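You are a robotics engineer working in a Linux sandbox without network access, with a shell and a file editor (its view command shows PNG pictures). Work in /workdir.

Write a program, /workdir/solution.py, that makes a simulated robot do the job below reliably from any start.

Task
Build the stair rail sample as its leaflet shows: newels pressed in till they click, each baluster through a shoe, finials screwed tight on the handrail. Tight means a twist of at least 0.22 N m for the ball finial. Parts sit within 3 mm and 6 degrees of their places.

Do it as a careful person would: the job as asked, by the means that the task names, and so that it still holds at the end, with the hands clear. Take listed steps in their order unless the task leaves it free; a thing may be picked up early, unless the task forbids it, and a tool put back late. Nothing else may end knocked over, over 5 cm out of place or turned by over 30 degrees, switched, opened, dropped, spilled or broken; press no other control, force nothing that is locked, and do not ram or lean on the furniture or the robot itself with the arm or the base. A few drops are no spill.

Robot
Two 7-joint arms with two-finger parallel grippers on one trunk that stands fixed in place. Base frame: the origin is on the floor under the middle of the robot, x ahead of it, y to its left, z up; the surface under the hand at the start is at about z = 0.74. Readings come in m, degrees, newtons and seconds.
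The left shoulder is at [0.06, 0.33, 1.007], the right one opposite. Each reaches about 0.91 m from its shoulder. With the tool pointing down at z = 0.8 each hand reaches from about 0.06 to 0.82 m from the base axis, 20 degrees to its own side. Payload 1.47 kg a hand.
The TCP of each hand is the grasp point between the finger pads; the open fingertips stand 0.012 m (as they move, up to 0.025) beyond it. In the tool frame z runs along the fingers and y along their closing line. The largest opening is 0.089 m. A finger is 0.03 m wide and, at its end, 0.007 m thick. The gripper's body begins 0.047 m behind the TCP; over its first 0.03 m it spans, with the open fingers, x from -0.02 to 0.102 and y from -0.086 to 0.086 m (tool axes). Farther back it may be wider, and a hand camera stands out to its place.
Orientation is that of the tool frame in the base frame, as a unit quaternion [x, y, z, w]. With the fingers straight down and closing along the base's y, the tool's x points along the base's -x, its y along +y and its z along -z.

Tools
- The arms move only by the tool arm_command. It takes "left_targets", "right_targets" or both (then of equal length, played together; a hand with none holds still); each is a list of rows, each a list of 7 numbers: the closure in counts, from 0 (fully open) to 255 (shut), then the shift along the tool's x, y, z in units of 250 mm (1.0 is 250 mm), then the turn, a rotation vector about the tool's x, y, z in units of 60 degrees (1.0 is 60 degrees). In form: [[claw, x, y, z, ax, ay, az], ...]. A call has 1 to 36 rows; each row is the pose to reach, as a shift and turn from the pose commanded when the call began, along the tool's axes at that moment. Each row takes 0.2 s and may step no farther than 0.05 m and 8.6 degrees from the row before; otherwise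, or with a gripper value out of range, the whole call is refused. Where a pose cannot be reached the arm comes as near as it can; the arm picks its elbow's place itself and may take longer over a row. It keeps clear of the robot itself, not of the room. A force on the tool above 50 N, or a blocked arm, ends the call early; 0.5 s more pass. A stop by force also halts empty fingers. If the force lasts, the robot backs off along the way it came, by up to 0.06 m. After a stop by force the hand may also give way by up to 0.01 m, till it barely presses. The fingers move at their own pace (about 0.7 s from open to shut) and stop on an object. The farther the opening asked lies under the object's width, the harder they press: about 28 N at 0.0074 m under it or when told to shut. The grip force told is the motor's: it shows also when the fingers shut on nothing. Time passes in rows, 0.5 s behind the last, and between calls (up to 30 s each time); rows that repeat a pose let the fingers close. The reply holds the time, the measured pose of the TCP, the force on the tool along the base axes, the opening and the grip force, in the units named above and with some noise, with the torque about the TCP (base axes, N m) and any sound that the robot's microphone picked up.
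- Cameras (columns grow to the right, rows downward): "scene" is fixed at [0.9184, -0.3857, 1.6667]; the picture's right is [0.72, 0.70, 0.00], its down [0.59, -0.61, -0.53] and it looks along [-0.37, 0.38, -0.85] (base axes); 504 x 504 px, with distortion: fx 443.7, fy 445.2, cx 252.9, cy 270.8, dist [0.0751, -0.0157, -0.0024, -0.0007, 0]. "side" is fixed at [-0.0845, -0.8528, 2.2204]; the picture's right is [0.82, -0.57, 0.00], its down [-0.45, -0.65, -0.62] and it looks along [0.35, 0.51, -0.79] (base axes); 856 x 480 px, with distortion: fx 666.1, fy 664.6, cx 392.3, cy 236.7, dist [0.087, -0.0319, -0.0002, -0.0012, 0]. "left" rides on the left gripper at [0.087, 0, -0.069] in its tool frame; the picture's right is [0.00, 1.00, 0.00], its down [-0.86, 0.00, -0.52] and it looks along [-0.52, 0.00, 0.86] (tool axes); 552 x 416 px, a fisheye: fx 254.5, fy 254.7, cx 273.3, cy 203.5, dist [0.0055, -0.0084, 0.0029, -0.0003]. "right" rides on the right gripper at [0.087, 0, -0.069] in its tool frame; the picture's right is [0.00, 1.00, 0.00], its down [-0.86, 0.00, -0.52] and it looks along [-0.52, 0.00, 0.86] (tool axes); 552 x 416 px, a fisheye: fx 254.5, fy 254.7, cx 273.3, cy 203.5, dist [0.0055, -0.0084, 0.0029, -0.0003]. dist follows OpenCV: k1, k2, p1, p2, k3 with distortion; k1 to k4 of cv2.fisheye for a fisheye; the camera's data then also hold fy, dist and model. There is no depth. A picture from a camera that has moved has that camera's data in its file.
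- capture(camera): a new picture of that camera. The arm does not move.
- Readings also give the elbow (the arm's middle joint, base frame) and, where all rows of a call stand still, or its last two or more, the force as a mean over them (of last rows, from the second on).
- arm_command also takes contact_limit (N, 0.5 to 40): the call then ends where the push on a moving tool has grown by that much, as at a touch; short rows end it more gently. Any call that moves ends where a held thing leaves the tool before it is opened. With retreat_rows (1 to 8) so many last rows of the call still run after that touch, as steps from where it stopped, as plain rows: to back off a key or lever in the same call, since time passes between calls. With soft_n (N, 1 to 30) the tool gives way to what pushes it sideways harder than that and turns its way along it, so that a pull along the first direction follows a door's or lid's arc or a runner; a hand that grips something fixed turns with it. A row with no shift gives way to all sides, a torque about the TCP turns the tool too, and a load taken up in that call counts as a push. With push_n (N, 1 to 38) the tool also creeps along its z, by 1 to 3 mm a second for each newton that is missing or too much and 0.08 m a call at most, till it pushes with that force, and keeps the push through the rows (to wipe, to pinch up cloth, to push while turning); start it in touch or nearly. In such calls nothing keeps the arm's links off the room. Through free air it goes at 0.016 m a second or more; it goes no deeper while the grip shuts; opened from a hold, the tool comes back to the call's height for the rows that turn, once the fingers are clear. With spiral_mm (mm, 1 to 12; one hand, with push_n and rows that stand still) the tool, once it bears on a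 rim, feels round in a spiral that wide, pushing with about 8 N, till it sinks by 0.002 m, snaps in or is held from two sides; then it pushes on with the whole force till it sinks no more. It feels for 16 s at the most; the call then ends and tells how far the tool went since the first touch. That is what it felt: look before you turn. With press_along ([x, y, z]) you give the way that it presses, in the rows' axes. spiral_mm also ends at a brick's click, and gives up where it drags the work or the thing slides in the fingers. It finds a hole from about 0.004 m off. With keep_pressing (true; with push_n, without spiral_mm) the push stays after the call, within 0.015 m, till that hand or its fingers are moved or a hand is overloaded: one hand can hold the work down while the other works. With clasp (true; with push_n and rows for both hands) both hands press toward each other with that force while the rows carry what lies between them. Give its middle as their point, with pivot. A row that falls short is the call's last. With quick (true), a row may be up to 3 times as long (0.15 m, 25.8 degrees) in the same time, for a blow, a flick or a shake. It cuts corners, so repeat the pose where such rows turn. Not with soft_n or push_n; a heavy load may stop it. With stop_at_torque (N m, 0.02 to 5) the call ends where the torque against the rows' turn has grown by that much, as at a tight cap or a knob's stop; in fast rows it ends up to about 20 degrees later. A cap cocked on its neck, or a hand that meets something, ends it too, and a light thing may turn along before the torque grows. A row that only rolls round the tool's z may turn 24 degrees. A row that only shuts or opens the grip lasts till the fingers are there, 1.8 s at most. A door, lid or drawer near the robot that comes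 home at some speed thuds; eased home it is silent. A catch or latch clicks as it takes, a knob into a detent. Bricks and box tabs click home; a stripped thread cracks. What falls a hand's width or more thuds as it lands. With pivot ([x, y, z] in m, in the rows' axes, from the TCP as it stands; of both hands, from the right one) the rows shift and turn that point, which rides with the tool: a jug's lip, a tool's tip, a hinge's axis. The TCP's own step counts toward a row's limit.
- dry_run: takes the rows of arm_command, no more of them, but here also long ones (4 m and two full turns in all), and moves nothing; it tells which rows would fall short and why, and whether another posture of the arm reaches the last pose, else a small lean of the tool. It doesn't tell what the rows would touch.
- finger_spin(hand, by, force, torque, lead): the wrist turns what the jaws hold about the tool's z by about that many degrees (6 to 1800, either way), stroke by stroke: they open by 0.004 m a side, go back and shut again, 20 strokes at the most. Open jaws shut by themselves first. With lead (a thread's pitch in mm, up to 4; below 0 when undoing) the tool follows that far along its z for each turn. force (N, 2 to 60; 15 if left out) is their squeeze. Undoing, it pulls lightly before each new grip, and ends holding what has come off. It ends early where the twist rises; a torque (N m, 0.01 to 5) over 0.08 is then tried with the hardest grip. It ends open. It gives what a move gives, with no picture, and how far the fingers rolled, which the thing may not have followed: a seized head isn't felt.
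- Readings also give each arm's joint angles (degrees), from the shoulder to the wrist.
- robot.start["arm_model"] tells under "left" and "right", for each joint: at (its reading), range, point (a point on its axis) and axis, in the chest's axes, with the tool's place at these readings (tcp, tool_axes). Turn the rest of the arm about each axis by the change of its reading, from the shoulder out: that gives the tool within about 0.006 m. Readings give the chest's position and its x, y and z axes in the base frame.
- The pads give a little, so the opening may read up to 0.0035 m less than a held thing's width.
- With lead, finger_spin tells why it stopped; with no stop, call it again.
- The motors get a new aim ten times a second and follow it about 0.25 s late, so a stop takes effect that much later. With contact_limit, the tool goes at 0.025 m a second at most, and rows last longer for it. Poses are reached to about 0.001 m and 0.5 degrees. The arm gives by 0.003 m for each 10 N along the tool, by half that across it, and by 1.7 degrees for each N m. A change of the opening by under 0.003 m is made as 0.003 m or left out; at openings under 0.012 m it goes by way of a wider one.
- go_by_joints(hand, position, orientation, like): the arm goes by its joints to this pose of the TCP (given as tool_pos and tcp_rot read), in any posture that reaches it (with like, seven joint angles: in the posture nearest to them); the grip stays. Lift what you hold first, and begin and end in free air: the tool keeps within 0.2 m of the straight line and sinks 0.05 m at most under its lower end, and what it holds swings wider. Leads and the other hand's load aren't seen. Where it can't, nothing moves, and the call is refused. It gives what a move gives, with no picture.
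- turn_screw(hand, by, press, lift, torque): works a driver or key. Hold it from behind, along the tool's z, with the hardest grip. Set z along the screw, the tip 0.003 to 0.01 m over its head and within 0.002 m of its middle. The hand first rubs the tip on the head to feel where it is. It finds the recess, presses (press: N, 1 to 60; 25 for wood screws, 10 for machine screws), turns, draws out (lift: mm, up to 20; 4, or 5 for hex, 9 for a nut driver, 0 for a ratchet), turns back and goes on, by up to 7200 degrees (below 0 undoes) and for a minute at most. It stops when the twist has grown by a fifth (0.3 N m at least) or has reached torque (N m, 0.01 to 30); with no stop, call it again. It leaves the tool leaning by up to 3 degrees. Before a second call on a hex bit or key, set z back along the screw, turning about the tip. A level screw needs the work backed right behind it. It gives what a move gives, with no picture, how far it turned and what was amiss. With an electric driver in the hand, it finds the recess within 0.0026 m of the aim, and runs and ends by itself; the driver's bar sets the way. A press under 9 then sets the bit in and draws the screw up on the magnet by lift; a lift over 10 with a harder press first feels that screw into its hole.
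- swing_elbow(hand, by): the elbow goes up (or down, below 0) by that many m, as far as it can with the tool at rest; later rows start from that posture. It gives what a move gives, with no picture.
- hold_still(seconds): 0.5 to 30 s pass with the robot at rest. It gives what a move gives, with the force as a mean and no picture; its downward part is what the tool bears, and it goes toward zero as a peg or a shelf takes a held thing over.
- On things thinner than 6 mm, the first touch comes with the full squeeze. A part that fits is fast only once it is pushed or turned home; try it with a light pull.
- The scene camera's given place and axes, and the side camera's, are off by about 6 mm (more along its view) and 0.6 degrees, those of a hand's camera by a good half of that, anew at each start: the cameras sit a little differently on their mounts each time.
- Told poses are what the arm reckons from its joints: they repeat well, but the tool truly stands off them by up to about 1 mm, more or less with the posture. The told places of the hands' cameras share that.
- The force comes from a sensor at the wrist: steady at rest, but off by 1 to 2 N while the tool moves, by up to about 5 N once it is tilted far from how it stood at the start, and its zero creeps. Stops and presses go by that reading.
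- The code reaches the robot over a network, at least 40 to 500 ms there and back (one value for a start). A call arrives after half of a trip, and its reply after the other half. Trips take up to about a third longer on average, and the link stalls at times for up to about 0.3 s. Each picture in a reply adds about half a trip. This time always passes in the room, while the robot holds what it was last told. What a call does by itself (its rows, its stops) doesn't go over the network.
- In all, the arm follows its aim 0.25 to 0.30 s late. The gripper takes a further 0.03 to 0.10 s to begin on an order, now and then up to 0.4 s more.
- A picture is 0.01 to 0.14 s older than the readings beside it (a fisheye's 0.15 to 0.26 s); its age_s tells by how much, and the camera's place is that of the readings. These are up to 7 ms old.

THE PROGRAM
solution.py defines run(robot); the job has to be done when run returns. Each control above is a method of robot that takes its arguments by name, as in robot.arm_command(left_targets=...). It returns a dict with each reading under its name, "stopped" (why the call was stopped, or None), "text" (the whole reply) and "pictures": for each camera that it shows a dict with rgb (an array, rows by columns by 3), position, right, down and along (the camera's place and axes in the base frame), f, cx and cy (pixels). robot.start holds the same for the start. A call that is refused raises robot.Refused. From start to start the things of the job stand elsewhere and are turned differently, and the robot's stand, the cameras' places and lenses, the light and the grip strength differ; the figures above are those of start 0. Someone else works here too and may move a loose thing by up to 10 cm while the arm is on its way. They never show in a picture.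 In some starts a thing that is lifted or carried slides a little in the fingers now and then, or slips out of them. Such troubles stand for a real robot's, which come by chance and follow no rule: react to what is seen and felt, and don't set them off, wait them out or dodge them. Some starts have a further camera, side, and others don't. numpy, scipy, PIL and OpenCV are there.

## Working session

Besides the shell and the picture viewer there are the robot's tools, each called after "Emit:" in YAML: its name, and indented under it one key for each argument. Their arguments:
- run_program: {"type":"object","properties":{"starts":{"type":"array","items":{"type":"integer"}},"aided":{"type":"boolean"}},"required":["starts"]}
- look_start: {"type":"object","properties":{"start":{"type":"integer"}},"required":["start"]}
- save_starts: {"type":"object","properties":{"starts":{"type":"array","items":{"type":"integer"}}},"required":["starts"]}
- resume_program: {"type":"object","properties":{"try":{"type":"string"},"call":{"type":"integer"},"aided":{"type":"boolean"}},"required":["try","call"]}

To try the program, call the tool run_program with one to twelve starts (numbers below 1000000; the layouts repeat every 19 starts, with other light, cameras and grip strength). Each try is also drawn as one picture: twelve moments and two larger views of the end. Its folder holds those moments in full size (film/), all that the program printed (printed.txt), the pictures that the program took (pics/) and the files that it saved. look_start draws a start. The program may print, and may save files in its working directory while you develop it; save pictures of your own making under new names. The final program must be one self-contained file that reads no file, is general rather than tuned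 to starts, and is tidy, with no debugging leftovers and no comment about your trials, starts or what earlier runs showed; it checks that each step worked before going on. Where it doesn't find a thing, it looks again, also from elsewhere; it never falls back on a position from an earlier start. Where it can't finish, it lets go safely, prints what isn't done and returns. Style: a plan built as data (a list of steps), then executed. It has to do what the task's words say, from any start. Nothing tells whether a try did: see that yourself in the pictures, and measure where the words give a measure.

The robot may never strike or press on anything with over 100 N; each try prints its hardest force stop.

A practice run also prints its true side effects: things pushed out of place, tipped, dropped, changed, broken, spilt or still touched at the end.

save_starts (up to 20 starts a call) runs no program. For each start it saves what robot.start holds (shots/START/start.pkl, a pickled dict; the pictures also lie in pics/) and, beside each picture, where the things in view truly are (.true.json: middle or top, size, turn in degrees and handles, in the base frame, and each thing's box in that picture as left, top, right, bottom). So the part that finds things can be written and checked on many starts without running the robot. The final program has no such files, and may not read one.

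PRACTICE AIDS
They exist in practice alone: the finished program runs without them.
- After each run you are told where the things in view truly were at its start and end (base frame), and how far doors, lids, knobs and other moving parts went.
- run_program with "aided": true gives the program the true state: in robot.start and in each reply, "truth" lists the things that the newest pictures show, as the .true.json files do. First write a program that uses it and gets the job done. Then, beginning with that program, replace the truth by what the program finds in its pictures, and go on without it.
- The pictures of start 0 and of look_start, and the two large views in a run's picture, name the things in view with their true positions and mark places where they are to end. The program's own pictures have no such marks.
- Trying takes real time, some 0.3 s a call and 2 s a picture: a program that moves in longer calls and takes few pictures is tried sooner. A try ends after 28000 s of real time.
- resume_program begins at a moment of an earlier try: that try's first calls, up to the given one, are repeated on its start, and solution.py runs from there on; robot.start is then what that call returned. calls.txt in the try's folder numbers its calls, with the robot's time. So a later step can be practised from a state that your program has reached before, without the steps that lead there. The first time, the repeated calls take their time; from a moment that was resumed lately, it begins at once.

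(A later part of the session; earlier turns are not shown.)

Emit:
run_program:
  starts: [74,75,76,77,78,79,80,81,82,83,84,85]
  aided: true

```text
start 74: the program ran to its end; ended at 1045 s after 542 calls; force stops 0; side effects: none; picture: runs/019_start74/film.png
truly, at the start (base frame, m): oak sample base middle [0.476, 0.039, 0.763], turned -93.0 degrees; oak shoe rail middle [0.608, 0.045, 0.748], turned -93.0 degrees; iron shoe middle [0.577, -0.407, 0.751], turned -51.0 degrees; twisted baluster middle [0.549, -0.291, 0.843], turned -87.0 degrees; iron shoe middle [0.429, -0.457, 0.751], turned 43.0 degrees; knuckle baluster middle [0.489, -0.295, 0.843], turned -87.0 degrees; iron shoe middle [0.298, -0.303, 0.751], turned 138.0 degrees; knuckle baluster middle [0.609, -0.288, 0.843], turned -87.0 degrees; iron shoe middle [0.633, -0.172, 0.751], turned -135.0 degrees; twisted baluster middle [0.669, -0.284, 0.843], turned -87.0 degrees; white newel skirt middle [0.426, 0.473, 0.753], turned 12.0 degrees; oak newel skirt middle [0.527, 0.512, 0.753], turned -18.0 degrees; oak handrail middle [0.348, -0.05, 0.76], turned 90.0 degrees; white newel middle [0.631, 0.504, 0.761], turned -92.0 degrees; oak newel middle [0.718, 0.401, 0.761], turned 82.0 degrees; ball finial middle [0.351, 0.267, 0.757], turned 9.0 degrees
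truly, at the end (base frame, m): oak sample base middle [0.476, 0.039, 0.763], turned -93.0 degrees; oak shoe rail middle [0.485, 0.039, 0.78], turned -93.0 degrees; iron shoe middle [0.491, 0.14, 0.799], turned -3.0 degrees; twisted baluster middle [0.549, -0.291, 0.843], turned -87.0 degrees; iron shoe middle [0.481, -0.063, 0.799], turned 87.0 degrees; knuckle baluster middle [0.489, -0.295, 0.843], turned -87.0 degrees; iron shoe middle [0.487, 0.071, 0.799], turned 177.0 degrees; knuckle baluster middle [0.609, -0.288, 0.843], turned -87.0 degrees; iron shoe middle [0.484, 0.005, 0.799], turned -93.0 degrees; twisted baluster middle [0.669, -0.284, 0.843], turned -87.0 degrees; white newel skirt middle [0.426, 0.473, 0.753], turned 12.0 degrees; oak newel skirt middle [0.527, 0.512, 0.753], turned -18.0 degrees; oak handrail middle [0.348, -0.05, 0.76], turned 90.0 degrees; white newel middle [0.631, 0.504, 0.761], turned -92.0 degrees; oak newel middle [0.718, 0.401, 0.761], turned 82.0 degrees; ball finial middle [0.351, 0.267, 0.757], turned 9.0 degrees
Trouble at build in shoe rail at 0 mm: the finial was drawn
Trouble at lay ready finial at 170 mm: the finial is not where it was
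Trouble at lay ready finial at 170 mm: the finial is not where it was
Trouble at lay ready finial at 170 mm: the finial is not where it was
Trouble at lay ready finial at 170 mm: the finial is not where it was
Trouble at lay ready finial at 170 mm: the finial is not where it was
Trouble at lay ready finial at 170 mm: the finial is not where it was
Not done: lay ready finial at 170 mm; lay ready handrail at 0 mm; lay ready white skirt at -170 mm; lay ready oak skirt at 170 mm; lay ready white newel at -170 mm; lay ready oak newel at 170 mm; build in twisted baluster at -102 mm; build in knuckle baluster at -34 mm; build in knuckle baluster at 34 mm; build in twisted baluster at 102 mm; build in white newel at -170 mm; press white newel at -170 mm; build in oak newel at 170 mm; press oak newel at 170 mm; build in white skirt at -170 mm; build in oak skirt at 170 mm; build in handrail at 0 mm; build in finial at -170 mm; build in finial at 170 mm

start 75: the program ran to its end; ended at 1410 s after 585 calls; force stops 0; side effects: none; picture: runs/019_start75/film.png
truly, at the start (base frame, m): oak sample base middle [0.473, 0.07, 0.763], turned -90.0 degrees; oak shoe rail middle [0.613, 0.039, 0.748], turned -101.0 degrees; iron shoe middle [0.631, -0.375, 0.751], turned 178.0 degrees; twisted baluster middle [0.478, -0.219, 0.843], turned -102.0 degrees; iron shoe middle [0.42, -0.367, 0.751], turned 57.0 degrees; knuckle baluster middle [0.419, -0.207, 0.843], turned -102.0 degrees; iron shoe middle [0.33, -0.282, 0.751], turned -150.0 degrees; knuckle baluster middle [0.536, -0.232, 0.843], turned -102.0 degrees; iron shoe middle [0.51, -0.356, 0.751], turned -19.0 degrees; twisted baluster middle [0.595, -0.244, 0.843], turned -102.0 degrees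; white newel skirt middle [0.671, 0.39, 0.753], turned 75.0 degrees; oak newel skirt middle [0.527, 0.54, 0.753], turned 178.0 degrees; oak handrail middle [0.324, 0.056, 0.76], turned 96.0 degrees; white newel middle [0.424, 0.447, 0.856], turned 65.0 degrees; oak newel middle [0.322, 0.447, 0.761], turned -73.0 degrees; ball finial middle [0.507, 0.449, 0.757], turned -125.0 degrees
truly, at the end (base frame, m): oak sample base middle [0.472, 0.07, 0.763], turned -90.0 degrees; oak shoe rail middle [0.48, 0.07, 0.78], turned -90.0 degrees; iron shoe middle [0.48, 0.172, 0.799], turned -90.0 degrees; twisted baluster middle [0.481, -0.032, 0.845], turned -90.0 degrees; iron shoe middle [0.481, -0.032, 0.799], turned 90.0 degrees; knuckle baluster middle [0.48, 0.036, 0.845], turned -90.0 degrees; iron shoe middle [0.481, 0.104, 0.799], turned -90.0 degrees; knuckle baluster middle [0.48, 0.104, 0.845], turned -90.0 degrees; iron shoe middle [0.48, 0.036, 0.799], turned 0.0 degrees; twisted baluster middle [0.48, 0.172, 0.845], turned -90.0 degrees; white newel skirt middle [0.481, 0.239, 0.785], turned 1.0 degrees; oak newel skirt middle [0.48, -0.1, 0.785], turned 0.0 degrees; oak handrail middle [0.481, 0.069, 0.95], turned 90.0 degrees; white newel middle [0.48, 0.24, 0.867], turned 90.0 degrees; oak newel middle [0.481, -0.1, 0.867], turned -180.0 degrees; ball finial middle [0.481, -0.1, 0.996], turned 80.0 degrees
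Trouble at build in shoe rail at 0 mm: the shoe rail is not where it was
The stair rail sample is built.

start 76: the program ran to its end; ended at 1364 s after 594 calls; force stops 0; side effects: none; picture: runs/019_start76/film.png
truly, at the start (base frame, m): oak sample base middle [0.557, 0.087, 0.763], turned -88.0 degrees; oak shoe rail middle [0.709, 0.122, 0.748], turned 73.0 degrees; iron shoe middle [0.711, -0.08, 0.751], turned 158.0 degrees; twisted baluster middle [0.546, -0.231, 0.843], turned -97.0 degrees; iron shoe middle [0.584, -0.334, 0.751], turned -137.0 degrees; knuckle baluster middle [0.486, -0.224, 0.843], turned -97.0 degrees; iron shoe middle [0.826, -0.145, 0.751], turned -75.0 degrees; knuckle baluster middle [0.605, -0.239, 0.843], turned -97.0 degrees; iron shoe middle [0.398, -0.288, 0.751], turned -18.0 degrees; twisted baluster middle [0.665, -0.246, 0.843], turned -97.0 degrees; white newel skirt middle [0.439, 0.546, 0.753], turned 99.0 degrees; oak newel skirt middle [0.689, 0.452, 0.753], turned 173.0 degrees; oak handrail middle [0.448, 0.053, 0.76], turned -90.0 degrees; white newel middle [0.392, 0.376, 0.761], turned -85.0 degrees; oak newel middle [0.68, 0.578, 0.761], turned -35.0 degrees; ball finial middle [0.574, 0.568, 0.757], turned -167.0 degrees
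truly, at the end (base frame, m): oak sample base middle [0.557, 0.087, 0.763], turned -88.0 degrees; oak shoe rail middle [0.566, 0.088, 0.78], turned 92.0 degrees; iron shoe middle [0.564, 0.122, 0.799], turned -178.0 degrees; twisted baluster middle [0.57, -0.014, 0.845], turned -88.0 degrees; iron shoe middle [0.567, 0.054, 0.799], turned -87.0 degrees; knuckle baluster middle [0.567, 0.054, 0.845], turned -87.0 degrees; iron shoe middle [0.571, -0.014, 0.799], turned 2.0 degrees; knuckle baluster middle [0.565, 0.122, 0.845], turned -88.0 degrees; iron shoe middle [0.561, 0.19, 0.799], turned 92.0 degrees; twisted baluster middle [0.562, 0.19, 0.845], turned -88.0 degrees; white newel skirt middle [0.56, 0.258, 0.785], turned -179.0 degrees; oak newel skirt middle [0.572, -0.083, 0.785], turned -177.0 degrees; oak handrail middle [0.566, 0.089, 0.95], turned -88.0 degrees; white newel middle [0.559, 0.258, 0.867], turned 92.0 degrees; oak newel middle [0.573, -0.082, 0.867], turned -178.0 degrees; ball finial middle [0.573, -0.082, 0.996], turned 93.0 degrees
Trouble at build in shoe rail at 0 mm: the finial was drawn
The stair rail sample is built.

start 77: the program ran to its end; ended at 1453 s after 643 calls; force stops 0; side effects: none; picture: runs/019_start77/film.png
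truly, at the start (base frame, m): oak sample base middle [0.551, 0.058, 0.763], turned -91.0 degrees; oak shoe rail middle [0.676, 0.086, 0.748], turned -93.0 degrees; iron shoe middle [0.579, -0.354, 0.751], turned 69.0 degrees; twisted baluster middle [0.559, -0.246, 0.843], turned -98.0 degrees; iron shoe middle [0.758, -0.123, 0.751], turned 114.0 degrees; knuckle baluster middle [0.5, -0.238, 0.843], turned -98.0 degrees; iron shoe middle [0.407, -0.26, 0.751], turned -151.0 degrees; knuckle baluster middle [0.619, -0.254, 0.843], turned -98.0 degrees; iron shoe middle [0.764, -0.354, 0.751], turned 42.0 degrees; twisted baluster middle [0.678, -0.263, 0.843], turned -98.0 degrees; white newel skirt middle [0.594, 0.587, 0.753], turned -115.0 degrees; oak newel skirt middle [0.738, 0.505, 0.753], turned -15.0 degrees; oak handrail middle [0.445, 0.08, 0.76], turned -90.0 degrees; white newel middle [0.386, 0.328, 0.761], turned 83.0 degrees; oak newel middle [0.669, 0.27, 0.856], turned 134.0 degrees; ball finial middle [0.619, 0.464, 0.757], turned -61.0 degrees
truly, at the end (base frame, m): oak sample base middle [0.551, 0.058, 0.763], turned -91.0 degrees; oak shoe rail middle [0.56, 0.058, 0.78], turned -91.0 degrees; iron shoe middle [0.561, 0.16, 0.799], turned 179.0 degrees; twisted baluster middle [0.558, -0.045, 0.845], turned -91.0 degrees; iron shoe middle [0.559, 0.024, 0.799], turned 89.0 degrees; knuckle baluster middle [0.559, 0.024, 0.845], turned -91.0 degrees; iron shoe middle [0.557, -0.045, 0.799], turned 179.0 degrees; knuckle baluster middle [0.56, 0.092, 0.845], turned -91.0 degrees; iron shoe middle [0.56, 0.092, 0.799], turned 89.0 degrees; twisted baluster middle [0.562, 0.16, 0.845], turned -91.0 degrees; white newel skirt middle [0.562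, 0.228, 0.785], turned 180.0 degrees; oak newel skirt middle [0.557, -0.112, 0.785], turned -2.0 degrees; oak handrail middle [0.56, 0.058, 0.95], turned -91.0 degrees; white newel middle [0.563, 0.228, 0.867], turned 179.0 degrees; oak newel middle [0.557, -0.112, 0.867], turned 178.0 degrees; ball finial middle [0.557, -0.112, 0.996], turned 88.0 degrees
Trouble at build in shoe at -102 mm: the shoe is not where it was
Trouble at build in oak skirt at 170 mm: the oak skirt slipped out of the fingers
The stair rail sample is built.

start 78: the program ran to its end; ended at 1387 s after 574 calls; force stops 0; side effects: none; picture: runs/019_start78/film.png
truly, at the start (base frame, m): oak sample base middle [0.564, -0.032, 0.763], turned -87.0 degrees; oak shoe rail middle [0.704, -0.126, 0.748], turned 94.0 degrees; iron shoe middle [0.57, -0.488, 0.751], turned 150.0 degrees; twisted baluster middle [0.501, -0.349, 0.843], turned -73.0 degrees; iron shoe middle [0.683, -0.484, 0.751], turned 176.0 degrees; knuckle baluster middle [0.444, -0.367, 0.843], turned -73.0 degrees; iron shoe middle [0.868, -0.358, 0.751], turned -161.0 degrees; knuckle baluster middle [0.559, -0.332, 0.843], turned -73.0 degrees; iron shoe middle [0.475, -0.458, 0.751], turned -141.0 degrees; twisted baluster middle [0.616, -0.315, 0.843], turned -73.0 degrees; white newel skirt middle [0.788, 0.393, 0.753], turned -44.0 degrees; oak newel skirt middle [0.631, 0.457, 0.753], turned -161.0 degrees; oak handrail middle [0.442, -0.014, 0.76], turned -88.0 degrees; white newel middle [0.709, 0.164, 0.856], turned -93.0 degrees; oak newel middle [0.607, 0.34, 0.856], turned -111.0 degrees; ball finial middle [0.44, 0.298, 0.757], turned 26.0 degrees
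truly, at the end (base frame, m): oak sample base middle [0.564, -0.033, 0.763], turned -87.0 degrees; oak shoe rail middle [0.572, -0.033, 0.78], turned 93.0 degrees; iron shoe middle [0.571, 0.002, 0.799], turned -177.0 degrees; twisted baluster middle [0.577, -0.135, 0.845], turned -87.0 degrees; iron shoe middle [0.568, 0.069, 0.799], turned -177.0 degrees; knuckle baluster middle [0.574, -0.066, 0.845], turned -87.0 degrees; iron shoe middle [0.577, -0.135, 0.799], turned -87.0 degrees; knuckle baluster middle [0.571, 0.001, 0.845], turned -87.0 degrees; iron shoe middle [0.574, -0.066, 0.799], turned -87.0 degrees; twisted baluster middle [0.568, 0.069, 0.845], turned 3.0 degrees; white newel skirt middle [0.564, 0.138, 0.785], turned -87.0 degrees; oak newel skirt middle [0.58, -0.203, 0.785], turned -177.0 degrees; oak handrail middle [0.573, -0.033, 0.95], turned -87.0 degrees; white newel middle [0.564, 0.137, 0.867], turned -87.0 degrees; oak newel middle [0.581, -0.202, 0.867], turned 3.0 degrees; ball finial middle [0.564, 0.137, 0.996], turned -104.0 degrees
Trouble at build in shoe rail at 0 mm: the finial was drawn
The stair rail sample is built.

start 79: the program ran to its end; ended at 1913 s after 859 calls; force stops 0; side effects: none; picture: runs/019_start79/film.png
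truly, at the start (base frame, m): oak sample base middle [0.503, 0.081, 0.763], turned -91.0 degrees; oak shoe rail middle [0.625, 0.079, 0.748], turned -91.0 degrees; iron shoe middle [0.649, -0.107, 0.751], turned -137.0 degrees; twisted baluster middle [0.502, -0.209, 0.843], turned -87.0 degrees; iron shoe middle [0.806, -0.262, 0.751], turned 2.0 degrees; knuckle baluster middle [0.442, -0.212, 0.843], turned -87.0 degrees; iron shoe middle [0.475, -0.305, 0.751], turned -123.0 degrees; knuckle baluster middle [0.562, -0.206, 0.843], turned -87.0 degrees; iron shoe middle [0.716, -0.266, 0.751], turned -25.0 degrees; twisted baluster middle [0.621, -0.203, 0.843], turned -87.0 degrees; white newel skirt middle [0.5, 0.49, 0.753], turned -61.0 degrees; oak newel skirt middle [0.704, 0.544, 0.753], turned 46.0 degrees; oak handrail middle [0.392, 0.07, 0.76], turned -92.0 degrees; white newel middle [0.419, 0.345, 0.856], turned -119.0 degrees; oak newel middle [0.706, 0.352, 0.761], turned 57.0 degrees; ball finial middle [0.411, 0.453, 0.757], turned 63.0 degrees
truly, at the end (base frame, m): oak sample base middle [0.503, 0.081, 0.763], turned -91.0 degrees; oak shoe rail middle [0.511, 0.082, 0.78], turned -91.0 degrees; iron shoe middle [0.512, 0.182, 0.799], turned -90.0 degrees; twisted baluster middle [0.511, -0.021, 0.845], turned -90.0 degrees; iron shoe middle [0.511, -0.02, 0.799], turned 0.0 degrees; knuckle baluster middle [0.511, 0.047, 0.845], turned -90.0 degrees; iron shoe middle [0.511, 0.047, 0.799], turned -90.0 degrees; knuckle baluster middle [0.512, 0.115, 0.845], turned -91.0 degrees; iron shoe middle [0.512, 0.115, 0.799], turned -1.0 degrees; twisted baluster middle [0.513, 0.183, 0.845], turned -90.0 degrees; white newel skirt middle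 [0.514, 0.251, 0.785], turned 180.0 degrees; oak newel skirt middle [0.51, -0.089, 0.785], turned -90.0 degrees; oak handrail middle [0.512, 0.082, 0.95], turned -91.0 degrees; white newel middle [0.513, 0.251, 0.867], turned -91.0 degrees; oak newel middle [0.51, -0.089, 0.867], turned 179.0 degrees; ball finial middle [0.51, -0.089, 0.996], turned 59.0 degrees
Trouble at build in shoe rail at 0 mm: the finial was drawn
Trouble at build in shoe rail at 0 mm: the shoe rail slipped out of the fingers
Trouble at build in white newel at -170 mm: the white newel slipped out of the fingers
Trouble at build in oak skirt at 170 mm: the oak skirt slipped out of the fingers
Trouble at build in oak skirt at 170 mm: the oak skirt is not where it was
The stair rail sample is built.

start 80: the program ran to its end; ended at 1568 s after 662 calls; force stops 0; side effects: none; picture: runs/019_start80/film.png
truly, at the start (base frame, m): oak sample base middle [0.518, -0.021, 0.763], turned -91.0 degrees; oak shoe rail middle [0.66, 0.0, 0.748], turned -100.0 degrees; iron shoe middle [0.681, -0.179, 0.751], turned -23.0 degrees; twisted baluster middle [0.521, -0.31, 0.843], turned -95.0 degrees; iron shoe middle [0.377, -0.26, 0.751], turned -39.0 degrees; knuckle baluster middle [0.461, -0.305, 0.843], turned -95.0 degrees; iron shoe middle [0.458, -0.397, 0.751], turned 159.0 degrees; knuckle baluster middle [0.581, -0.315, 0.843], turned -95.0 degrees; iron shoe middle [0.736, -0.319, 0.751], turned -98.0 degrees; twisted baluster middle [0.641, -0.319, 0.843], turned -95.0 degrees; white newel skirt middle [0.388, 0.268, 0.753], turned 56.0 degrees; oak newel skirt middle [0.477, 0.438, 0.753], turned 100.0 degrees; oak handrail middle [0.405, -0.021, 0.76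], turned -88.0 degrees; white newel middle [0.563, 0.372, 0.856], turned 174.0 degrees; oak newel middle [0.705, 0.291, 0.761], turned -97.0 degrees; ball finial middle [0.64, 0.349, 0.757], turned -147.0 degrees
truly, at the end (base frame, m): oak sample base middle [0.518, -0.021, 0.763], turned -91.0 degrees; oak shoe rail middle [0.527, -0.021, 0.78], turned -92.0 degrees; iron shoe middle [0.529, 0.081, 0.799], turned -2.0 degrees; twisted baluster middle [0.525, -0.123, 0.845], turned -91.0 degrees; iron shoe middle [0.526, -0.055, 0.799], turned -1.0 degrees; knuckle baluster middle [0.526, -0.055, 0.845], turned -91.0 degrees; iron shoe middle [0.525, -0.123, 0.799], turned 179.0 degrees; knuckle baluster middle [0.528, 0.012, 0.845], turned -91.0 degrees; iron shoe middle [0.527, 0.013, 0.799], turned -91.0 degrees; twisted baluster middle [0.529, 0.081, 0.845], turned -92.0 degrees; white newel skirt middle [0.532, 0.149, 0.785], turned -1.0 degrees; oak newel skirt middle [0.522, -0.191, 0.785], turned -91.0 degrees; oak handrail middle [0.527, -0.021, 0.95], turned -91.0 degrees; white newel middle [0.531, 0.149, 0.867], turned 179.0 degrees; oak newel middle [0.523, -0.191, 0.867], turned 179.0 degrees; ball finial middle [0.531, 0.149, 0.996], turned 75.0 degrees
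Trouble at build in handrail at 0 mm: the handrail slipped out of the fingers
Trouble at build in handrail at 0 mm: the handrail cannot be brought to its place as it lay
The stair rail sample is built.

start 81: the program ran to its end; ended at 1358 s after 564 calls; force stops 0; side effects: none; picture: runs/019_start81/film.png
truly, at the start (base frame, m): oak sample base middle [0.464, -0.095, 0.763], turned -87.0 degrees; oak shoe rail middle [0.578, -0.168, 0.748], turned -93.0 degrees; iron shoe middle [0.374, -0.475, 0.751], turned 91.0 degrees; twisted baluster middle [0.445, -0.372, 0.843], turned -85.0 degrees; iron shoe middle [0.516, -0.454, 0.751], turned 146.0 degrees; knuckle baluster middle [0.385, -0.378, 0.843], turned -85.0 degrees; iron shoe middle [0.47, -0.525, 0.751], turned 6.0 degrees; knuckle baluster middle [0.504, -0.367, 0.843], turned -85.0 degrees; iron shoe middle [0.594, -0.456, 0.751], turned 175.0 degrees; twisted baluster middle [0.564, -0.361, 0.843], turned -85.0 degrees; white newel skirt middle [0.701, 0.21, 0.753], turned -18.0 degrees; oak newel skirt middle [0.658, 0.385, 0.753], turned -53.0 degrees; oak handrail middle [0.334, -0.09, 0.76], turned 93.0 degrees; white newel middle [0.603, 0.113, 0.761], turned -105.0 degrees; oak newel middle [0.513, 0.334, 0.761], turned 142.0 degrees; ball finial middle [0.386, 0.345, 0.757], turned 100.0 degrees
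truly, at the end (base frame, m): oak sample base middle [0.463, -0.095, 0.763], turned -87.0 degrees; oak shoe rail middle [0.472, -0.095, 0.78], turned -87.0 degrees; iron shoe middle [0.477, -0.197, 0.799], turned 93.0 degrees; twisted baluster middle [0.477, -0.197, 0.845], turned -87.0 degrees; iron shoe middle [0.474, -0.129, 0.799], turned -177.0 degrees; knuckle baluster middle [0.474, -0.129, 0.845], turned -87.0 degrees; iron shoe middle [0.47, -0.061, 0.799], turned 3.0 degrees; knuckle baluster middle [0.47, -0.061, 0.845], turned -87.0 degrees; iron shoe middle [0.466, 0.007, 0.799], turned -177.0 degrees; twisted baluster middle [0.467, 0.007, 0.845], turned -87.0 degrees; white newel skirt middle [0.464, 0.075, 0.785], turned -87.0 degrees; oak newel skirt middle [0.48, -0.265, 0.785], turned -88.0 degrees; oak handrail middle [0.472, -0.095, 0.95], turned 93.0 degrees; white newel middle [0.464, 0.075, 0.867], turned 93.0 degrees; oak newel middle [0.48, -0.265, 0.867], turned -177.0 degrees; ball finial middle [0.48, -0.265, 0.996], turned 169.0 degrees
Trouble at build in shoe rail at 0 mm: the finial was drawn
The stair rail sample is built.

start 82: the program ran to its end; ended at 1262 s after 510 calls; force stops 0; side effects: none; picture: runs/019_start82/film.png
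truly, at the start (base frame, m): oak sample base middle [0.448, 0.057, 0.763], turned -93.0 degrees; oak shoe rail middle [0.606, 0.083, 0.748], turned -101.0 degrees; iron shoe middle [0.617, -0.095, 0.751], turned -28.0 degrees; twisted baluster middle [0.544, -0.241, 0.843], turned -84.0 degrees; iron shoe middle [0.343, -0.204, 0.751], turned 178.0 degrees; knuckle baluster middle [0.484, -0.247, 0.843], turned -84.0 degrees; iron shoe middle [0.591, -0.325, 0.751], turned -62.0 degrees; knuckle baluster middle [0.603, -0.235, 0.843], turned -84.0 degrees; iron shoe middle [0.576, -0.39, 0.751], turned -56.0 degrees; twisted baluster middle [0.663, -0.23, 0.843], turned -84.0 degrees; white newel skirt middle [0.39, 0.548, 0.753], turned 99.0 degrees; oak newel skirt middle [0.525, 0.61, 0.753], turned 100.0 degrees; oak handrail middle [0.317, 0.239, 0.76], turned -95.0 degrees; white newel middle [0.652, 0.456, 0.856], turned 38.0 degrees; oak newel middle [0.676, 0.353, 0.761], turned 27.0 degrees; ball finial middle [0.317, 0.532, 0.757], turned -91.0 degrees
truly, at the end (base frame, m): oak sample base middle [0.447, 0.056, 0.763], turned -93.0 degrees; oak shoe rail middle [0.456, 0.055, 0.78], turned -93.0 degrees; iron shoe middle [0.462, 0.157, 0.799], turned -3.0 degrees; twisted baluster middle [0.45, -0.046, 0.845], turned -93.0 degrees; iron shoe middle [0.454, 0.021, 0.799], turned 177.0 degrees; knuckle baluster middle [0.454, 0.022, 0.845], turned -93.0 degrees; iron shoe middle [0.45, -0.047, 0.799], turned -3.0 degrees; knuckle baluster middle [0.458, 0.09, 0.845], turned -4.0 degrees; iron shoe middle [0.457, 0.09, 0.799], turned -4.0 degrees; twisted baluster middle [0.462, 0.157, 0.845], turned -3.0 degrees; white newel skirt middle [0.466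, 0.225, 0.785], turned -4.0 degrees; oak newel skirt middle [0.446, -0.114, 0.785], turned 87.0 degrees; oak handrail middle [0.456, 0.056, 0.95], turned -93.0 degrees; white newel middle [0.466, 0.225, 0.867], turned -94.0 degrees; oak newel middle [0.446, -0.114, 0.867], turned 177.0 degrees; ball finial middle [0.446, -0.114, 0.996], turned 74.0 degrees
The stair rail sample is built.

start 83: the program ran to its end; ended at 1356 s after 565 calls; force stops 0; side effects: none; picture: runs/019_start83/film.png
truly, at the start (base frame, m): oak sample base middle [0.516, -0.02, 0.763], turned -90.0 degrees; oak shoe rail middle [0.673, -0.026, 0.748], turned -107.0 degrees; iron shoe middle [0.386, -0.443, 0.751], turned 35.0 degrees; twisted baluster middle [0.416, -0.318, 0.843], turned -79.0 degrees; iron shoe middle [0.728, -0.329, 0.751], turned -162.0 degrees; knuckle baluster middle [0.357, -0.33, 0.843], turned -79.0 degrees; iron shoe middle [0.638, -0.396, 0.751], turned -115.0 degrees; knuckle baluster middle [0.475, -0.307, 0.843], turned -79.0 degrees; iron shoe middle [0.679, -0.454, 0.751], turned 160.0 degrees; twisted baluster middle [0.533, -0.295, 0.843], turned -79.0 degrees; white newel skirt middle [0.483, 0.462, 0.753], turned -148.0 degrees; oak newel skirt middle [0.4, 0.31, 0.753], turned -99.0 degrees; oak handrail middle [0.33, 0.009, 0.76], turned -90.0 degrees; white newel middle [0.604, 0.375, 0.856], turned 170.0 degrees; oak newel middle [0.694, 0.259, 0.761], turned -92.0 degrees; ball finial middle [0.631, 0.166, 0.757], turned 61.0 degrees
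truly, at the end (base frame, m): oak sample base middle [0.515, -0.021, 0.763], turned -90.0 degrees; oak shoe rail middle [0.524, -0.021, 0.78], turned -90.0 degrees; iron shoe middle [0.523, -0.123, 0.799], turned 90.0 degrees; twisted baluster middle [0.524, -0.123, 0.845], turned -90.0 degrees; iron shoe middle [0.524, -0.054, 0.799], turned 179.0 degrees; knuckle baluster middle [0.524, -0.055, 0.845], turned -90.0 degrees; iron shoe middle [0.524, 0.014, 0.799], turned -90.0 degrees; knuckle baluster middle [0.524, 0.013, 0.845], turned -90.0 degrees; iron shoe middle [0.524, 0.081, 0.799], turned 179.0 degrees; twisted baluster middle [0.524, 0.082, 0.845], turned -1.0 degrees; white newel skirt middle [0.524, 0.149, 0.785], turned -91.0 degrees; oak newel skirt middle [0.524, -0.191, 0.785], turned 0.0 degrees; oak handrail middle [0.524, -0.021, 0.95], turned -90.0 degrees; white newel middle [0.524, 0.149, 0.867], turned 90.0 degrees; oak newel middle [0.524, -0.191, 0.867], turned 180.0 degrees; ball finial middle [0.524, -0.191, 0.996], turned 78.0 degrees
The stair rail sample is built.

start 84: the program ran to its end; ended at 1411 s after 545 calls; force stops 0; side effects: none; picture: runs/019_start84/film.png
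truly, at the start (base frame, m): oak sample base middle [0.579, 0.03, 0.763], turned -90.0 degrees; oak shoe rail middle [0.699, -0.068, 0.748], turned 99.0 degrees; iron shoe middle [0.813, -0.356, 0.751], turned 161.0 degrees; twisted baluster middle [0.616, -0.261, 0.843], turned -90.0 degrees; iron shoe middle [0.403, -0.117, 0.751], turned 2.0 degrees; knuckle baluster middle [0.556, -0.261, 0.843], turned -90.0 degrees; iron shoe middle [0.537, -0.345, 0.751], turned 15.0 degrees; knuckle baluster middle [0.676, -0.26, 0.843], turned -90.0 degrees; iron shoe middle [0.855, -0.264, 0.751], turned -109.0 degrees; twisted baluster middle [0.736, -0.26, 0.843], turned -90.0 degrees; white newel skirt middle [0.588, 0.483, 0.753], turned -3.0 degrees; oak newel skirt middle [0.762, 0.481, 0.753], turned 176.0 degrees; oak handrail middle [0.475, 0.034, 0.76], turned -90.0 degrees; white newel middle [0.778, 0.342, 0.761], turned -35.0 degrees; oak newel middle [0.413, 0.392, 0.761], turned 68.0 degrees; ball finial middle [0.777, 0.281, 0.757], turned 2.0 degrees
truly, at the end (base frame, m): oak sample base middle [0.578, 0.029, 0.763], turned -90.0 degrees; oak shoe rail middle [0.587, 0.03, 0.78], turned 90.0 degrees; iron shoe middle [0.587, -0.004, 0.799], turned -180.0 degrees; twisted baluster middle [0.587, -0.073, 0.845], turned -90.0 degrees; iron shoe middle [0.587, 0.131, 0.799], turned 0.0 degrees; knuckle baluster middle [0.587, -0.004, 0.845], turned -90.0 degrees; iron shoe middle [0.587, 0.064, 0.799], turned 90.0 degrees; knuckle baluster middle [0.587, 0.063, 0.845], turned -90.0 degrees; iron shoe middle [0.587, -0.073, 0.799], turned -90.0 degrees; twisted baluster middle [0.587, 0.131, 0.845], turned -90.0 degrees; white newel skirt middle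 [0.588, 0.2, 0.785], turned 0.0 degrees; oak newel skirt middle [0.587, -0.141, 0.785], turned -179.0 degrees; oak handrail middle [0.588, 0.03, 0.95], turned -90.0 degrees; white newel middle [0.587, 0.199, 0.867], turned 90.0 degrees; oak newel middle [0.587, -0.141, 0.867], turned -90.0 degrees; ball finial middle [0.587, -0.141, 0.996], turned 70.0 degrees
The stair rail sample is built.

start 85: the program ran to its end; ended at 1402 s after 586 calls; force stops 0; side effects: none; picture: runs/019_start85/film.png
truly, at the start (base frame, m): oak sample base middle [0.504, 0.094, 0.763], turned -90.0 degrees; oak shoe rail middle [0.635, 0.08, 0.748], turned -90.0 degrees; iron shoe middle [0.688, -0.233, 0.751], turned -100.0 degrees; twisted baluster middle [0.489, -0.218, 0.843], turned -92.0 degrees; iron shoe middle [0.461, -0.332, 0.751], turned 48.0 degrees; knuckle baluster middle [0.429, -0.216, 0.843], turned -92.0 degrees; iron shoe middle [0.36, -0.276, 0.751], turned 106.0 degrees; knuckle baluster middle [0.549, -0.22, 0.843], turned -92.0 degrees; iron shoe middle [0.693, -0.054, 0.751], turned 81.0 degrees; twisted baluster middle [0.608, -0.222, 0.843], turned -92.0 degrees; white newel skirt middle [0.425, 0.364, 0.753], turned 23.0 degrees; oak newel skirt middle [0.632, 0.268, 0.753], turned -113.0 degrees; oak handrail middle [0.391, 0.078, 0.76], turned -92.0 degrees; white newel middle [0.716, 0.386, 0.761], turned 142.0 degrees; oak newel middle [0.695, 0.522, 0.761], turned -178.0 degrees; ball finial middle [0.334, 0.337, 0.757], turned -174.0 degrees
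truly, at the end (base frame, m): oak sample base middle [0.503, 0.093, 0.763], turned -90.0 degrees; oak shoe rail middle [0.513, 0.093, 0.78], turned -90.0 degrees; iron shoe middle [0.512, 0.194, 0.799], turned -89.0 degrees; twisted baluster middle [0.513, -0.009, 0.845], turned -90.0 degrees; iron shoe middle [0.513, -0.009, 0.799], turned 90.0 degrees; knuckle baluster middle [0.513, 0.059, 0.845], turned -90.0 degrees; iron shoe middle [0.513, 0.059, 0.799], turned -180.0 degrees; knuckle baluster middle [0.513, 0.127, 0.845], turned -90.0 degrees; iron shoe middle [0.512, 0.127, 0.799], turned 91.0 degrees; twisted baluster middle [0.512, 0.195, 0.845], turned -89.0 degrees; white newel skirt middle [0.511, 0.263, 0.785], turned 1.0 degrees; oak newel skirt middle [0.513, -0.077, 0.785], turned 1.0 degrees; oak handrail middle [0.512, 0.093, 0.95], turned -90.0 degrees; white newel middle [0.512, 0.263, 0.867], turned 90.0 degrees; oak newel middle [0.513, -0.077, 0.867], turned -179.0 degrees; ball finial middle [0.512, 0.263, 0.996], turned 79.0 degrees
Trouble at build in shoe rail at 0 mm: the shoe rail is not where it was
The stair rail sample is built.
```

```bash
cd /workdir; for s in 74 76 78 79 81; do echo == $s; grep -n -A14 "DRAG" runs/019_start$s/log.txt | grep -v "go_" | cut -c1-220; grep FINIALS runs/019_start$s/log.txt | head -1; done
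```

```text
== 74
37:[50 76s] DRAG from [377.09 271.51 756.57] [-0.99 -0.15  0.03] [343.11 266.26 757.77]
38-[50 76s] == drag finial
40-[52 111s] arm l 1r c215 d[0. 0. 0.] a0.0  p [ 300.3  499.6 1099.8] F [0.1, -0.1, 0.3] M [0.02, 0.01, 0.0] w 0.0136  left joints allow a turn about the tool's z of: [230.0, -300.0]
41-[52 111s] == clear_hands
42-[52 111s] == search_for finial
44-[54 115s] arm l 1r c0 d[0. 0. 0.] a0.0  p [ 643.7  310.  1039.4] F [0.1, -0.4, 0.2] M [0.07, 0.02, 0.0] w 0.0888  left joints allow a turn about the tool's z of: [110.0, -260.0]
45-[56 116s] look l
47-[59 119s] look l
49-[62 124s] look l
51-[65 127s] look l
[99 178s] FINIALS (array([375.02, 364.06, 757.77]), array([0.9 , 0.43, 0.03])) (array([343.11, 266.26, 757.77]), array([-0.99, -0.15,  0.03]))
== 76
37:[50 74s] DRAG from [547.65 561.85 756.57] [0.98 0.22 0.03] [581.21 569.31 757.77]
38-[50 74s] == drag finial
40-[52 110s] arm l 1r c215 d[0. 0. 0.] a0.0  p [ 300.9  500.  1100.3] F [0.3, -0.1, -0.1] M [0.01, 0.04, 0.0] w 0.014  left joints allow a turn about the tool's z of: [230.0, -300.0]
42-[54 115s] arm l 10r c215 d[ 0.  0. 28.] a0.0 {'contact_limit': 4} p [582.4 568.9 797.4] F [0.2, 0.2, 0.7] M [-0.01, 0.03, 0.0] w 0.014 STOP stopped in row 10 (left hand): the force on the tool changed by as much as wa
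43-[55 119s] arm l 11r c215 d[12.94 27.07  0.  ] a0.0 {'push_n': 18} p [561.4 564.4 796.2] F [5.0, -0.9, 18.9] M [0.04, -0.08, 0.0] w 0.0148  left joints allow a turn about the tool's z of: [80.0, -340.0]
44-[56 120s] arm l 3r c215 d[  2.87   7.98 -24.31] a1.7  p [544.4 563.1 803.3] F [0.5, 0.0, -0.1] M [-0.01, 0.05, -0.01] w 0.0143 STOP stopped in row 3 (left hand): the held thing left the tool; the commanded pose is now
45-[56 120s] == clear_hands
46-[56 120s] == search_for finial
48-[58 124s] arm l 1r c0 d[0. 0. 0.] a0.0  p [ 644.2  309.8 1040. ] F [0.2, -0.1, 0.0] M [0.01, 0.03, 0.0] w 0.0888  left joints allow a turn about the tool's z of: [110.0, -260.0]
49-[60 125s] look l
51-[63 128s] look l
[103 180s] FINIALS (array([497.86, 374.52, 757.77]), array([ 0.44, -0.9 ,  0.03])) (array([553.75, 565.67, 757.77]), array([0.99, 0.1 , 0.03]))
== 78
37:[50 77s] DRAG from [564.26 413.65 756.57] [-0.93  0.35  0.03] [532.11 425.83 757.77]
38-[50 77s] == drag finial
40-[52 112s] arm l 1r c215 d[0. 0. 0.] a0.0  p [ 300.2  499.7 1100. ] F [-0.2, -0.2, -0.4] M [0.02, -0.02, 0.01] w 0.0135  left joints allow a turn about the tool's z of: [230.0, -300.0]
42-[54 118s] arm l 10r c215 d[ 0.  0. 28.] a0.0 {'contact_limit': 4} p [532.  425.6 797.8] F [-0.3, 0.1, 0.3] M [-0.01, -0.03, 0.01] w 0.0135 STOP stopped in row 10 (left hand): the force on the tool changed by as much a
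43-[55 121s] arm l 11r c215 d[ 0.52 30.    0.  ] a0.0 {'push_n': 18} p [517.7 451.3 789.5] F [-1.5, 0.1, 5.0] M [-0.02, -0.03, -0.02] w 0.0147  left joints allow a turn about the tool's z of: [50.0, -360.0]
44-[56 122s] arm l 4r c215 d[  1.07   0.36 -30.68] a0.2  p [515.6 450.9 818. ] F [-0.5, 0.2, -0.4] M [-0.03, -0.06, 0.0] w 0.0135  left joints allow a turn about the tool's z of: [10.0, -360.0]
45-[56 122s] == clear_hands
46-[56 122s] == search_for finial
49-[59 128s] arm l 1r c0 d[0. 0. 0.] a0.0  p [ 644.1  309.5 1039.5] F [-0.2, 0.2, -0.1] M [-0.03, -0.02, 0.01] w 0.0887  left joints allow a turn about the tool's z of: [110.0, -260.0]
50-[61 129s] look l
[104 190s] FINIALS (array([432.98, 294.81, 757.77]), array([-0.9 , -0.43,  0.03])) (array([545.18, 436.07, 757.77]), array([-0.98,  0.22,  0.03]))
== 79
37:[50 75s] DRAG from [421.44 476.57 756.57] [-0.45 -0.89  0.03] [406.09 445.81 757.77]
38-[50 75s] == drag finial
40-[52 111s] arm l 1r c215 d[0. 0. 0.] a0.0  p [ 300.1  499.3 1099.7] F [0.1, -0.1, -0.1] M [0.01, 0.01, -0.01] w 0.014  left joints allow a turn about the tool's z of: [230.0, -300.0]
41-[52 111s] == clear_hands
42-[52 111s] == search_for finial
44-[54 116s] arm l 1r c0 d[0. 0. 0.] a0.0  p [ 644.1  309.4 1039.5] F [0.2, 0.0, 0.2] M [0.0, 0.01, -0.01] w 0.0884  left joints allow a turn about the tool's z of: [110.0, -260.0]
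45-[56 118s] look l
47-[59 121s] look l
49-[62 126s] look l
51-[65 130s] look l
[99 178s] FINIALS (array([588.75, 520.35, 757.77]), array([-0.06,  1.  ,  0.03])) (array([406.09, 445.81, 757.77]), array([-0.45, -0.89,  0.03]))
== 81
37:[50 75s] DRAG from [380.99 369.69 756.57] [ 0.17 -0.99  0.03] [386.7  335.79 757.77]
38-[50 75s] == drag finial
40-[52 110s] arm l 1r c215 d[0. 0. 0.] a0.0  p [ 300.6  500.7 1099.1] F [0.0, 0.5, -0.6] M [-0.08, 0.01, 0.0] w 0.0136  left joints allow a turn about the tool's z of: [230.0, -300.0]
41-[52 110s] == clear_hands
42-[52 110s] == search_for finial
44-[54 114s] arm l 1r c0 d[0. 0. 0.] a0.0  p [ 644.1  311.  1039.5] F [0.1, 0.1, -0.5] M [-0.03, 0.02, 0.0] w 0.0884  left joints allow a turn about the tool's z of: [110.0, -260.0]
45-[56 115s] look l
47-[59 118s] look l
49-[62 123s] look l
51-[65 126s] look l
[99 171s] FINIALS (array([317.69, 169.71, 757.77]), array([-0.08, -1.  ,  0.03])) (array([386.7 , 335.79, 757.77]), array([ 0.17, -0.99,  0.03]))
```

```bash
cd /workdir && grep -n "TROUBLE\|####\|fit finial\|== " runs/019_start74/log.txt | sed -n '25,140p' | cut -c1-220
```

```text
219:[190 356s] == inspect shoe
221:[190 356s] == build_in shoe
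222:[190 356s] #### direct_move shoe 102 shoe right lean -5 -5 askew 0 w 32/42 cost 1.2 from [ 429.24 -457.26  740.  ] to [480.21 -64.27 788.  ] 2s
223:[190 356s] == take right shoe
243:[205 380s] == lower right
249:[211 390s] == inspect shoe
251:[211 390s] #### direct_move finial -170 NONE 0s
252:[211 390s] #### detour finial -170 finial left lean -38 50 askew 0 w 35/45 cost 2.7 from [343.99 349.26 756.57] to [607.64 198.39 740.  ] 5s
255:[213 399s] == take left finial
259:[217 404s]    fit finial moved [ 0.03 -0.46  0.33] 0.2deg share 0.75/78 vs truth [16.39 92.95  0.81] yaw 16.3 tilt 88.0/88
264:[222 413s]    fit finial moved [ 0.37 -0.54 -0.01] 0.0deg share 0.42/72 vs truth [16.76 92.41  0.8 ] yaw 16.3 tilt 88.0/88
266:[223 414s] == put_down left
271:[228 421s]    fit finial moved [ 0.14 -0.4   0.44] 0.0deg share 0.57/72 vs truth [256.72 -70.23  34.71] yaw -38.2 tilt 0.5/88
272:[228 421s]    fit finial moved [-0.06 -0.29  0.54] 1.8deg share 0.57/72 vs truth [256.52 -70.12  34.81] yaw -38.2 tilt 2.0/88
273:[228 421s]    fit finial moved [-0.3  -0.16  0.2 ] 2.0deg share 0.54/72 vs truth [256.28 -70.    34.47] yaw -38.2 tilt 2.2/88
274:[228 421s] == lower left
279:[232 430s] #### direct_move finial -170 finial left lean 0 0 askew 0 w 35/45 cost 1.6 from [607.64 198.39 740.  ] to [492.19 207.52 970.  ] 0s
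280:[232 430s] #### direct_move finial 170 NONE 0s
281:[232 430s] #### detour finial 170 finial right lean -33 55 askew 0 w 35/45 cost 2.8 from [377.09 271.51 756.57] to [617.95  42.86 740.  ] 11s
284:[234 446s] == take right finial
289:[239 453s]    fit finial moved [ 0.34 -0.26  0.29] 0.2deg share 0.62/104 vs truth [0.83 0.3  0.77] yaw -0.4 tilt 88.0/88
294:[243 458s] TROUBLE in take the finial is not where it was
295:[243 458s] == clear_hands
297:[244 461s] == search_for finial
345:[294 530s]    fit finial moved [0.49 0.32 0.  ] 0.0deg share 0.67/245 vs truth [257.12 -68.29   8.91] yaw -38.3 tilt 0.0/88
350:[294 530s]    fit finial moved [-0.31  0.32  0.  ] 0.1deg share 0.67/304 vs truth [0.52 0.61 0.77] yaw -0.3 tilt 88.0/88
351:[294 530s] #### direct_move finial 170 NONE 0s
352:[294 530s] #### detour finial 170 finial right lean -33 55 askew 0 w 35/45 cost 2.8 from [377.44 271.17 756.86] to [ 501.8  -394.93  740.  ] 15s
353:[294 530s] == take right finial
358:[299 569s]    fit finial moved [-0.42 -0.28 -0.03] 0.0deg share 0.62/104 vs truth [0.41 0.01 0.74] yaw -0.4 tilt 88.0/88
363:[303 575s] TROUBLE in take the finial is not where it was
364:[303 575s] == clear_hands
366:[304 577s] == search_for finial
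413:[353 649s]    fit finial moved [-0.03 -0.01  0.  ] 0.0deg share 0.68/254 vs truth [257.09 -68.29   8.91] yaw -38.4 tilt 0.0/88
418:[353 649s]    fit finial moved [0.09 0.75 0.  ] 0.1deg share 0.63/274 vs truth [0.5  0.76 0.74] yaw -0.3 tilt 88.0/88
419:[353 649s] #### direct_move finial 170 NONE 0s
420:[353 649s] #### detour finial 170 finial right lean -33 55 askew 0 w 35/45 cost 2.7 from [377.02 270.88 756.83] to [ 617.56 -122.55  740.  ] 19s
421:[353 649s] == take right finial
426:[358 687s]    fit finial moved [0.37 0.14 0.11] 0.1deg share 0.63/104 vs truth [0.78 0.15 0.84] yaw -0.5 tilt 88.0/88
431:[362 693s] TROUBLE in take the finial is not where it was
432:[362 693s] == clear_hands
434:[363 695s] == search_for finial
479:[409 762s]    fit finial moved [0.02 0.09 0.  ] 0.0deg share 0.67/249 vs truth [257.12 -68.2    8.91] yaw -38.4 tilt 0.0/88
484:[409 762s]    fit finial moved [-0.12  0.55  0.  ] 0.3deg share 0.64/288 vs truth [0.66 0.7  0.84] yaw -0.2 tilt 88.0/88
485:[409 762s] #### direct_move finial 170 NONE 0s
486:[409 762s] #### detour finial 170 finial right lean -33 55 askew 0 w 35/45 cost 2.9 from [377.4  270.98 756.94] to [ 608.62 -148.6   740.  ] 12s
487:[409 762s] == take right finial
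492:[414 801s]    fit finial moved [-0.23 -0.05  0.04] 0.0deg share 0.62/104 vs truth [0.55 0.1  0.89] yaw -0.5 tilt 88.0/88
497:[418 806s] TROUBLE in take the finial is not where it was
498:[418 806s] == clear_hands
500:[419 809s] == search_for finial
549:[471 883s]    fit finial moved [ 0.   -0.15  0.  ] 0.0deg share 0.67/252 vs truth [257.12 -68.35   8.91] yaw -38.4 tilt 0.0/88
554:[471 883s]    fit finial moved [0.1  0.58 0.  ] 0.3deg share 0.64/294 vs truth [0.65 0.69 0.89] yaw -0.2 tilt 88.0/88
555:[471 883s] #### direct_move finial 170 NONE 0s
556:[471 883s] #### detour finial 170 finial right lean -33 55 askew 0 w 35/45 cost 2.8 from [377.17 270.93 756.98] to [ 602.43 -144.39  740.  ] 11s
557:[471 883s] == take right finial
562:[476 922s]    fit finial moved [-0.06 -0.09  0.03] 0.0deg share 0.62/105 vs truth [0.5  0.02 0.92] yaw -0.5 tilt 88.0/88
567:[480 928s] TROUBLE in take the finial is not where it was
568:[480 928s] == clear_hands
570:[481 930s] == search_for finial
617:[530 994s]    fit finial moved [ 0.12 -0.04  0.  ] 0.0deg share 0.66/255 vs truth [257.23 -68.39   8.91] yaw -38.4 tilt 0.0/88
622:[530 994s]    fit finial moved [0.   0.75 0.  ] 0.2deg share 0.63/295 vs truth [0.5  0.76 0.92] yaw -0.3 tilt 88.0/88
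623:[530 994s] #### direct_move finial 170 NONE 0s
624:[530 994s] #### detour finial 170 finial right lean -33 55 askew 0 w 35/45 cost 2.9 from [377.11 270.85 757.01] to [ 604.48 -101.78  740.  ] 11s
625:[530 994s] == take right finial
630:[535 1032s]    fit finial moved [0.16 0.01 0.11] 0.1deg share 0.63/104 vs truth [0.66 0.02 1.03] yaw -0.4 tilt 88.0/88
635:[539 1038s] TROUBLE in take the finial is not where it was
636:[539 1038s] == clear_hands
```

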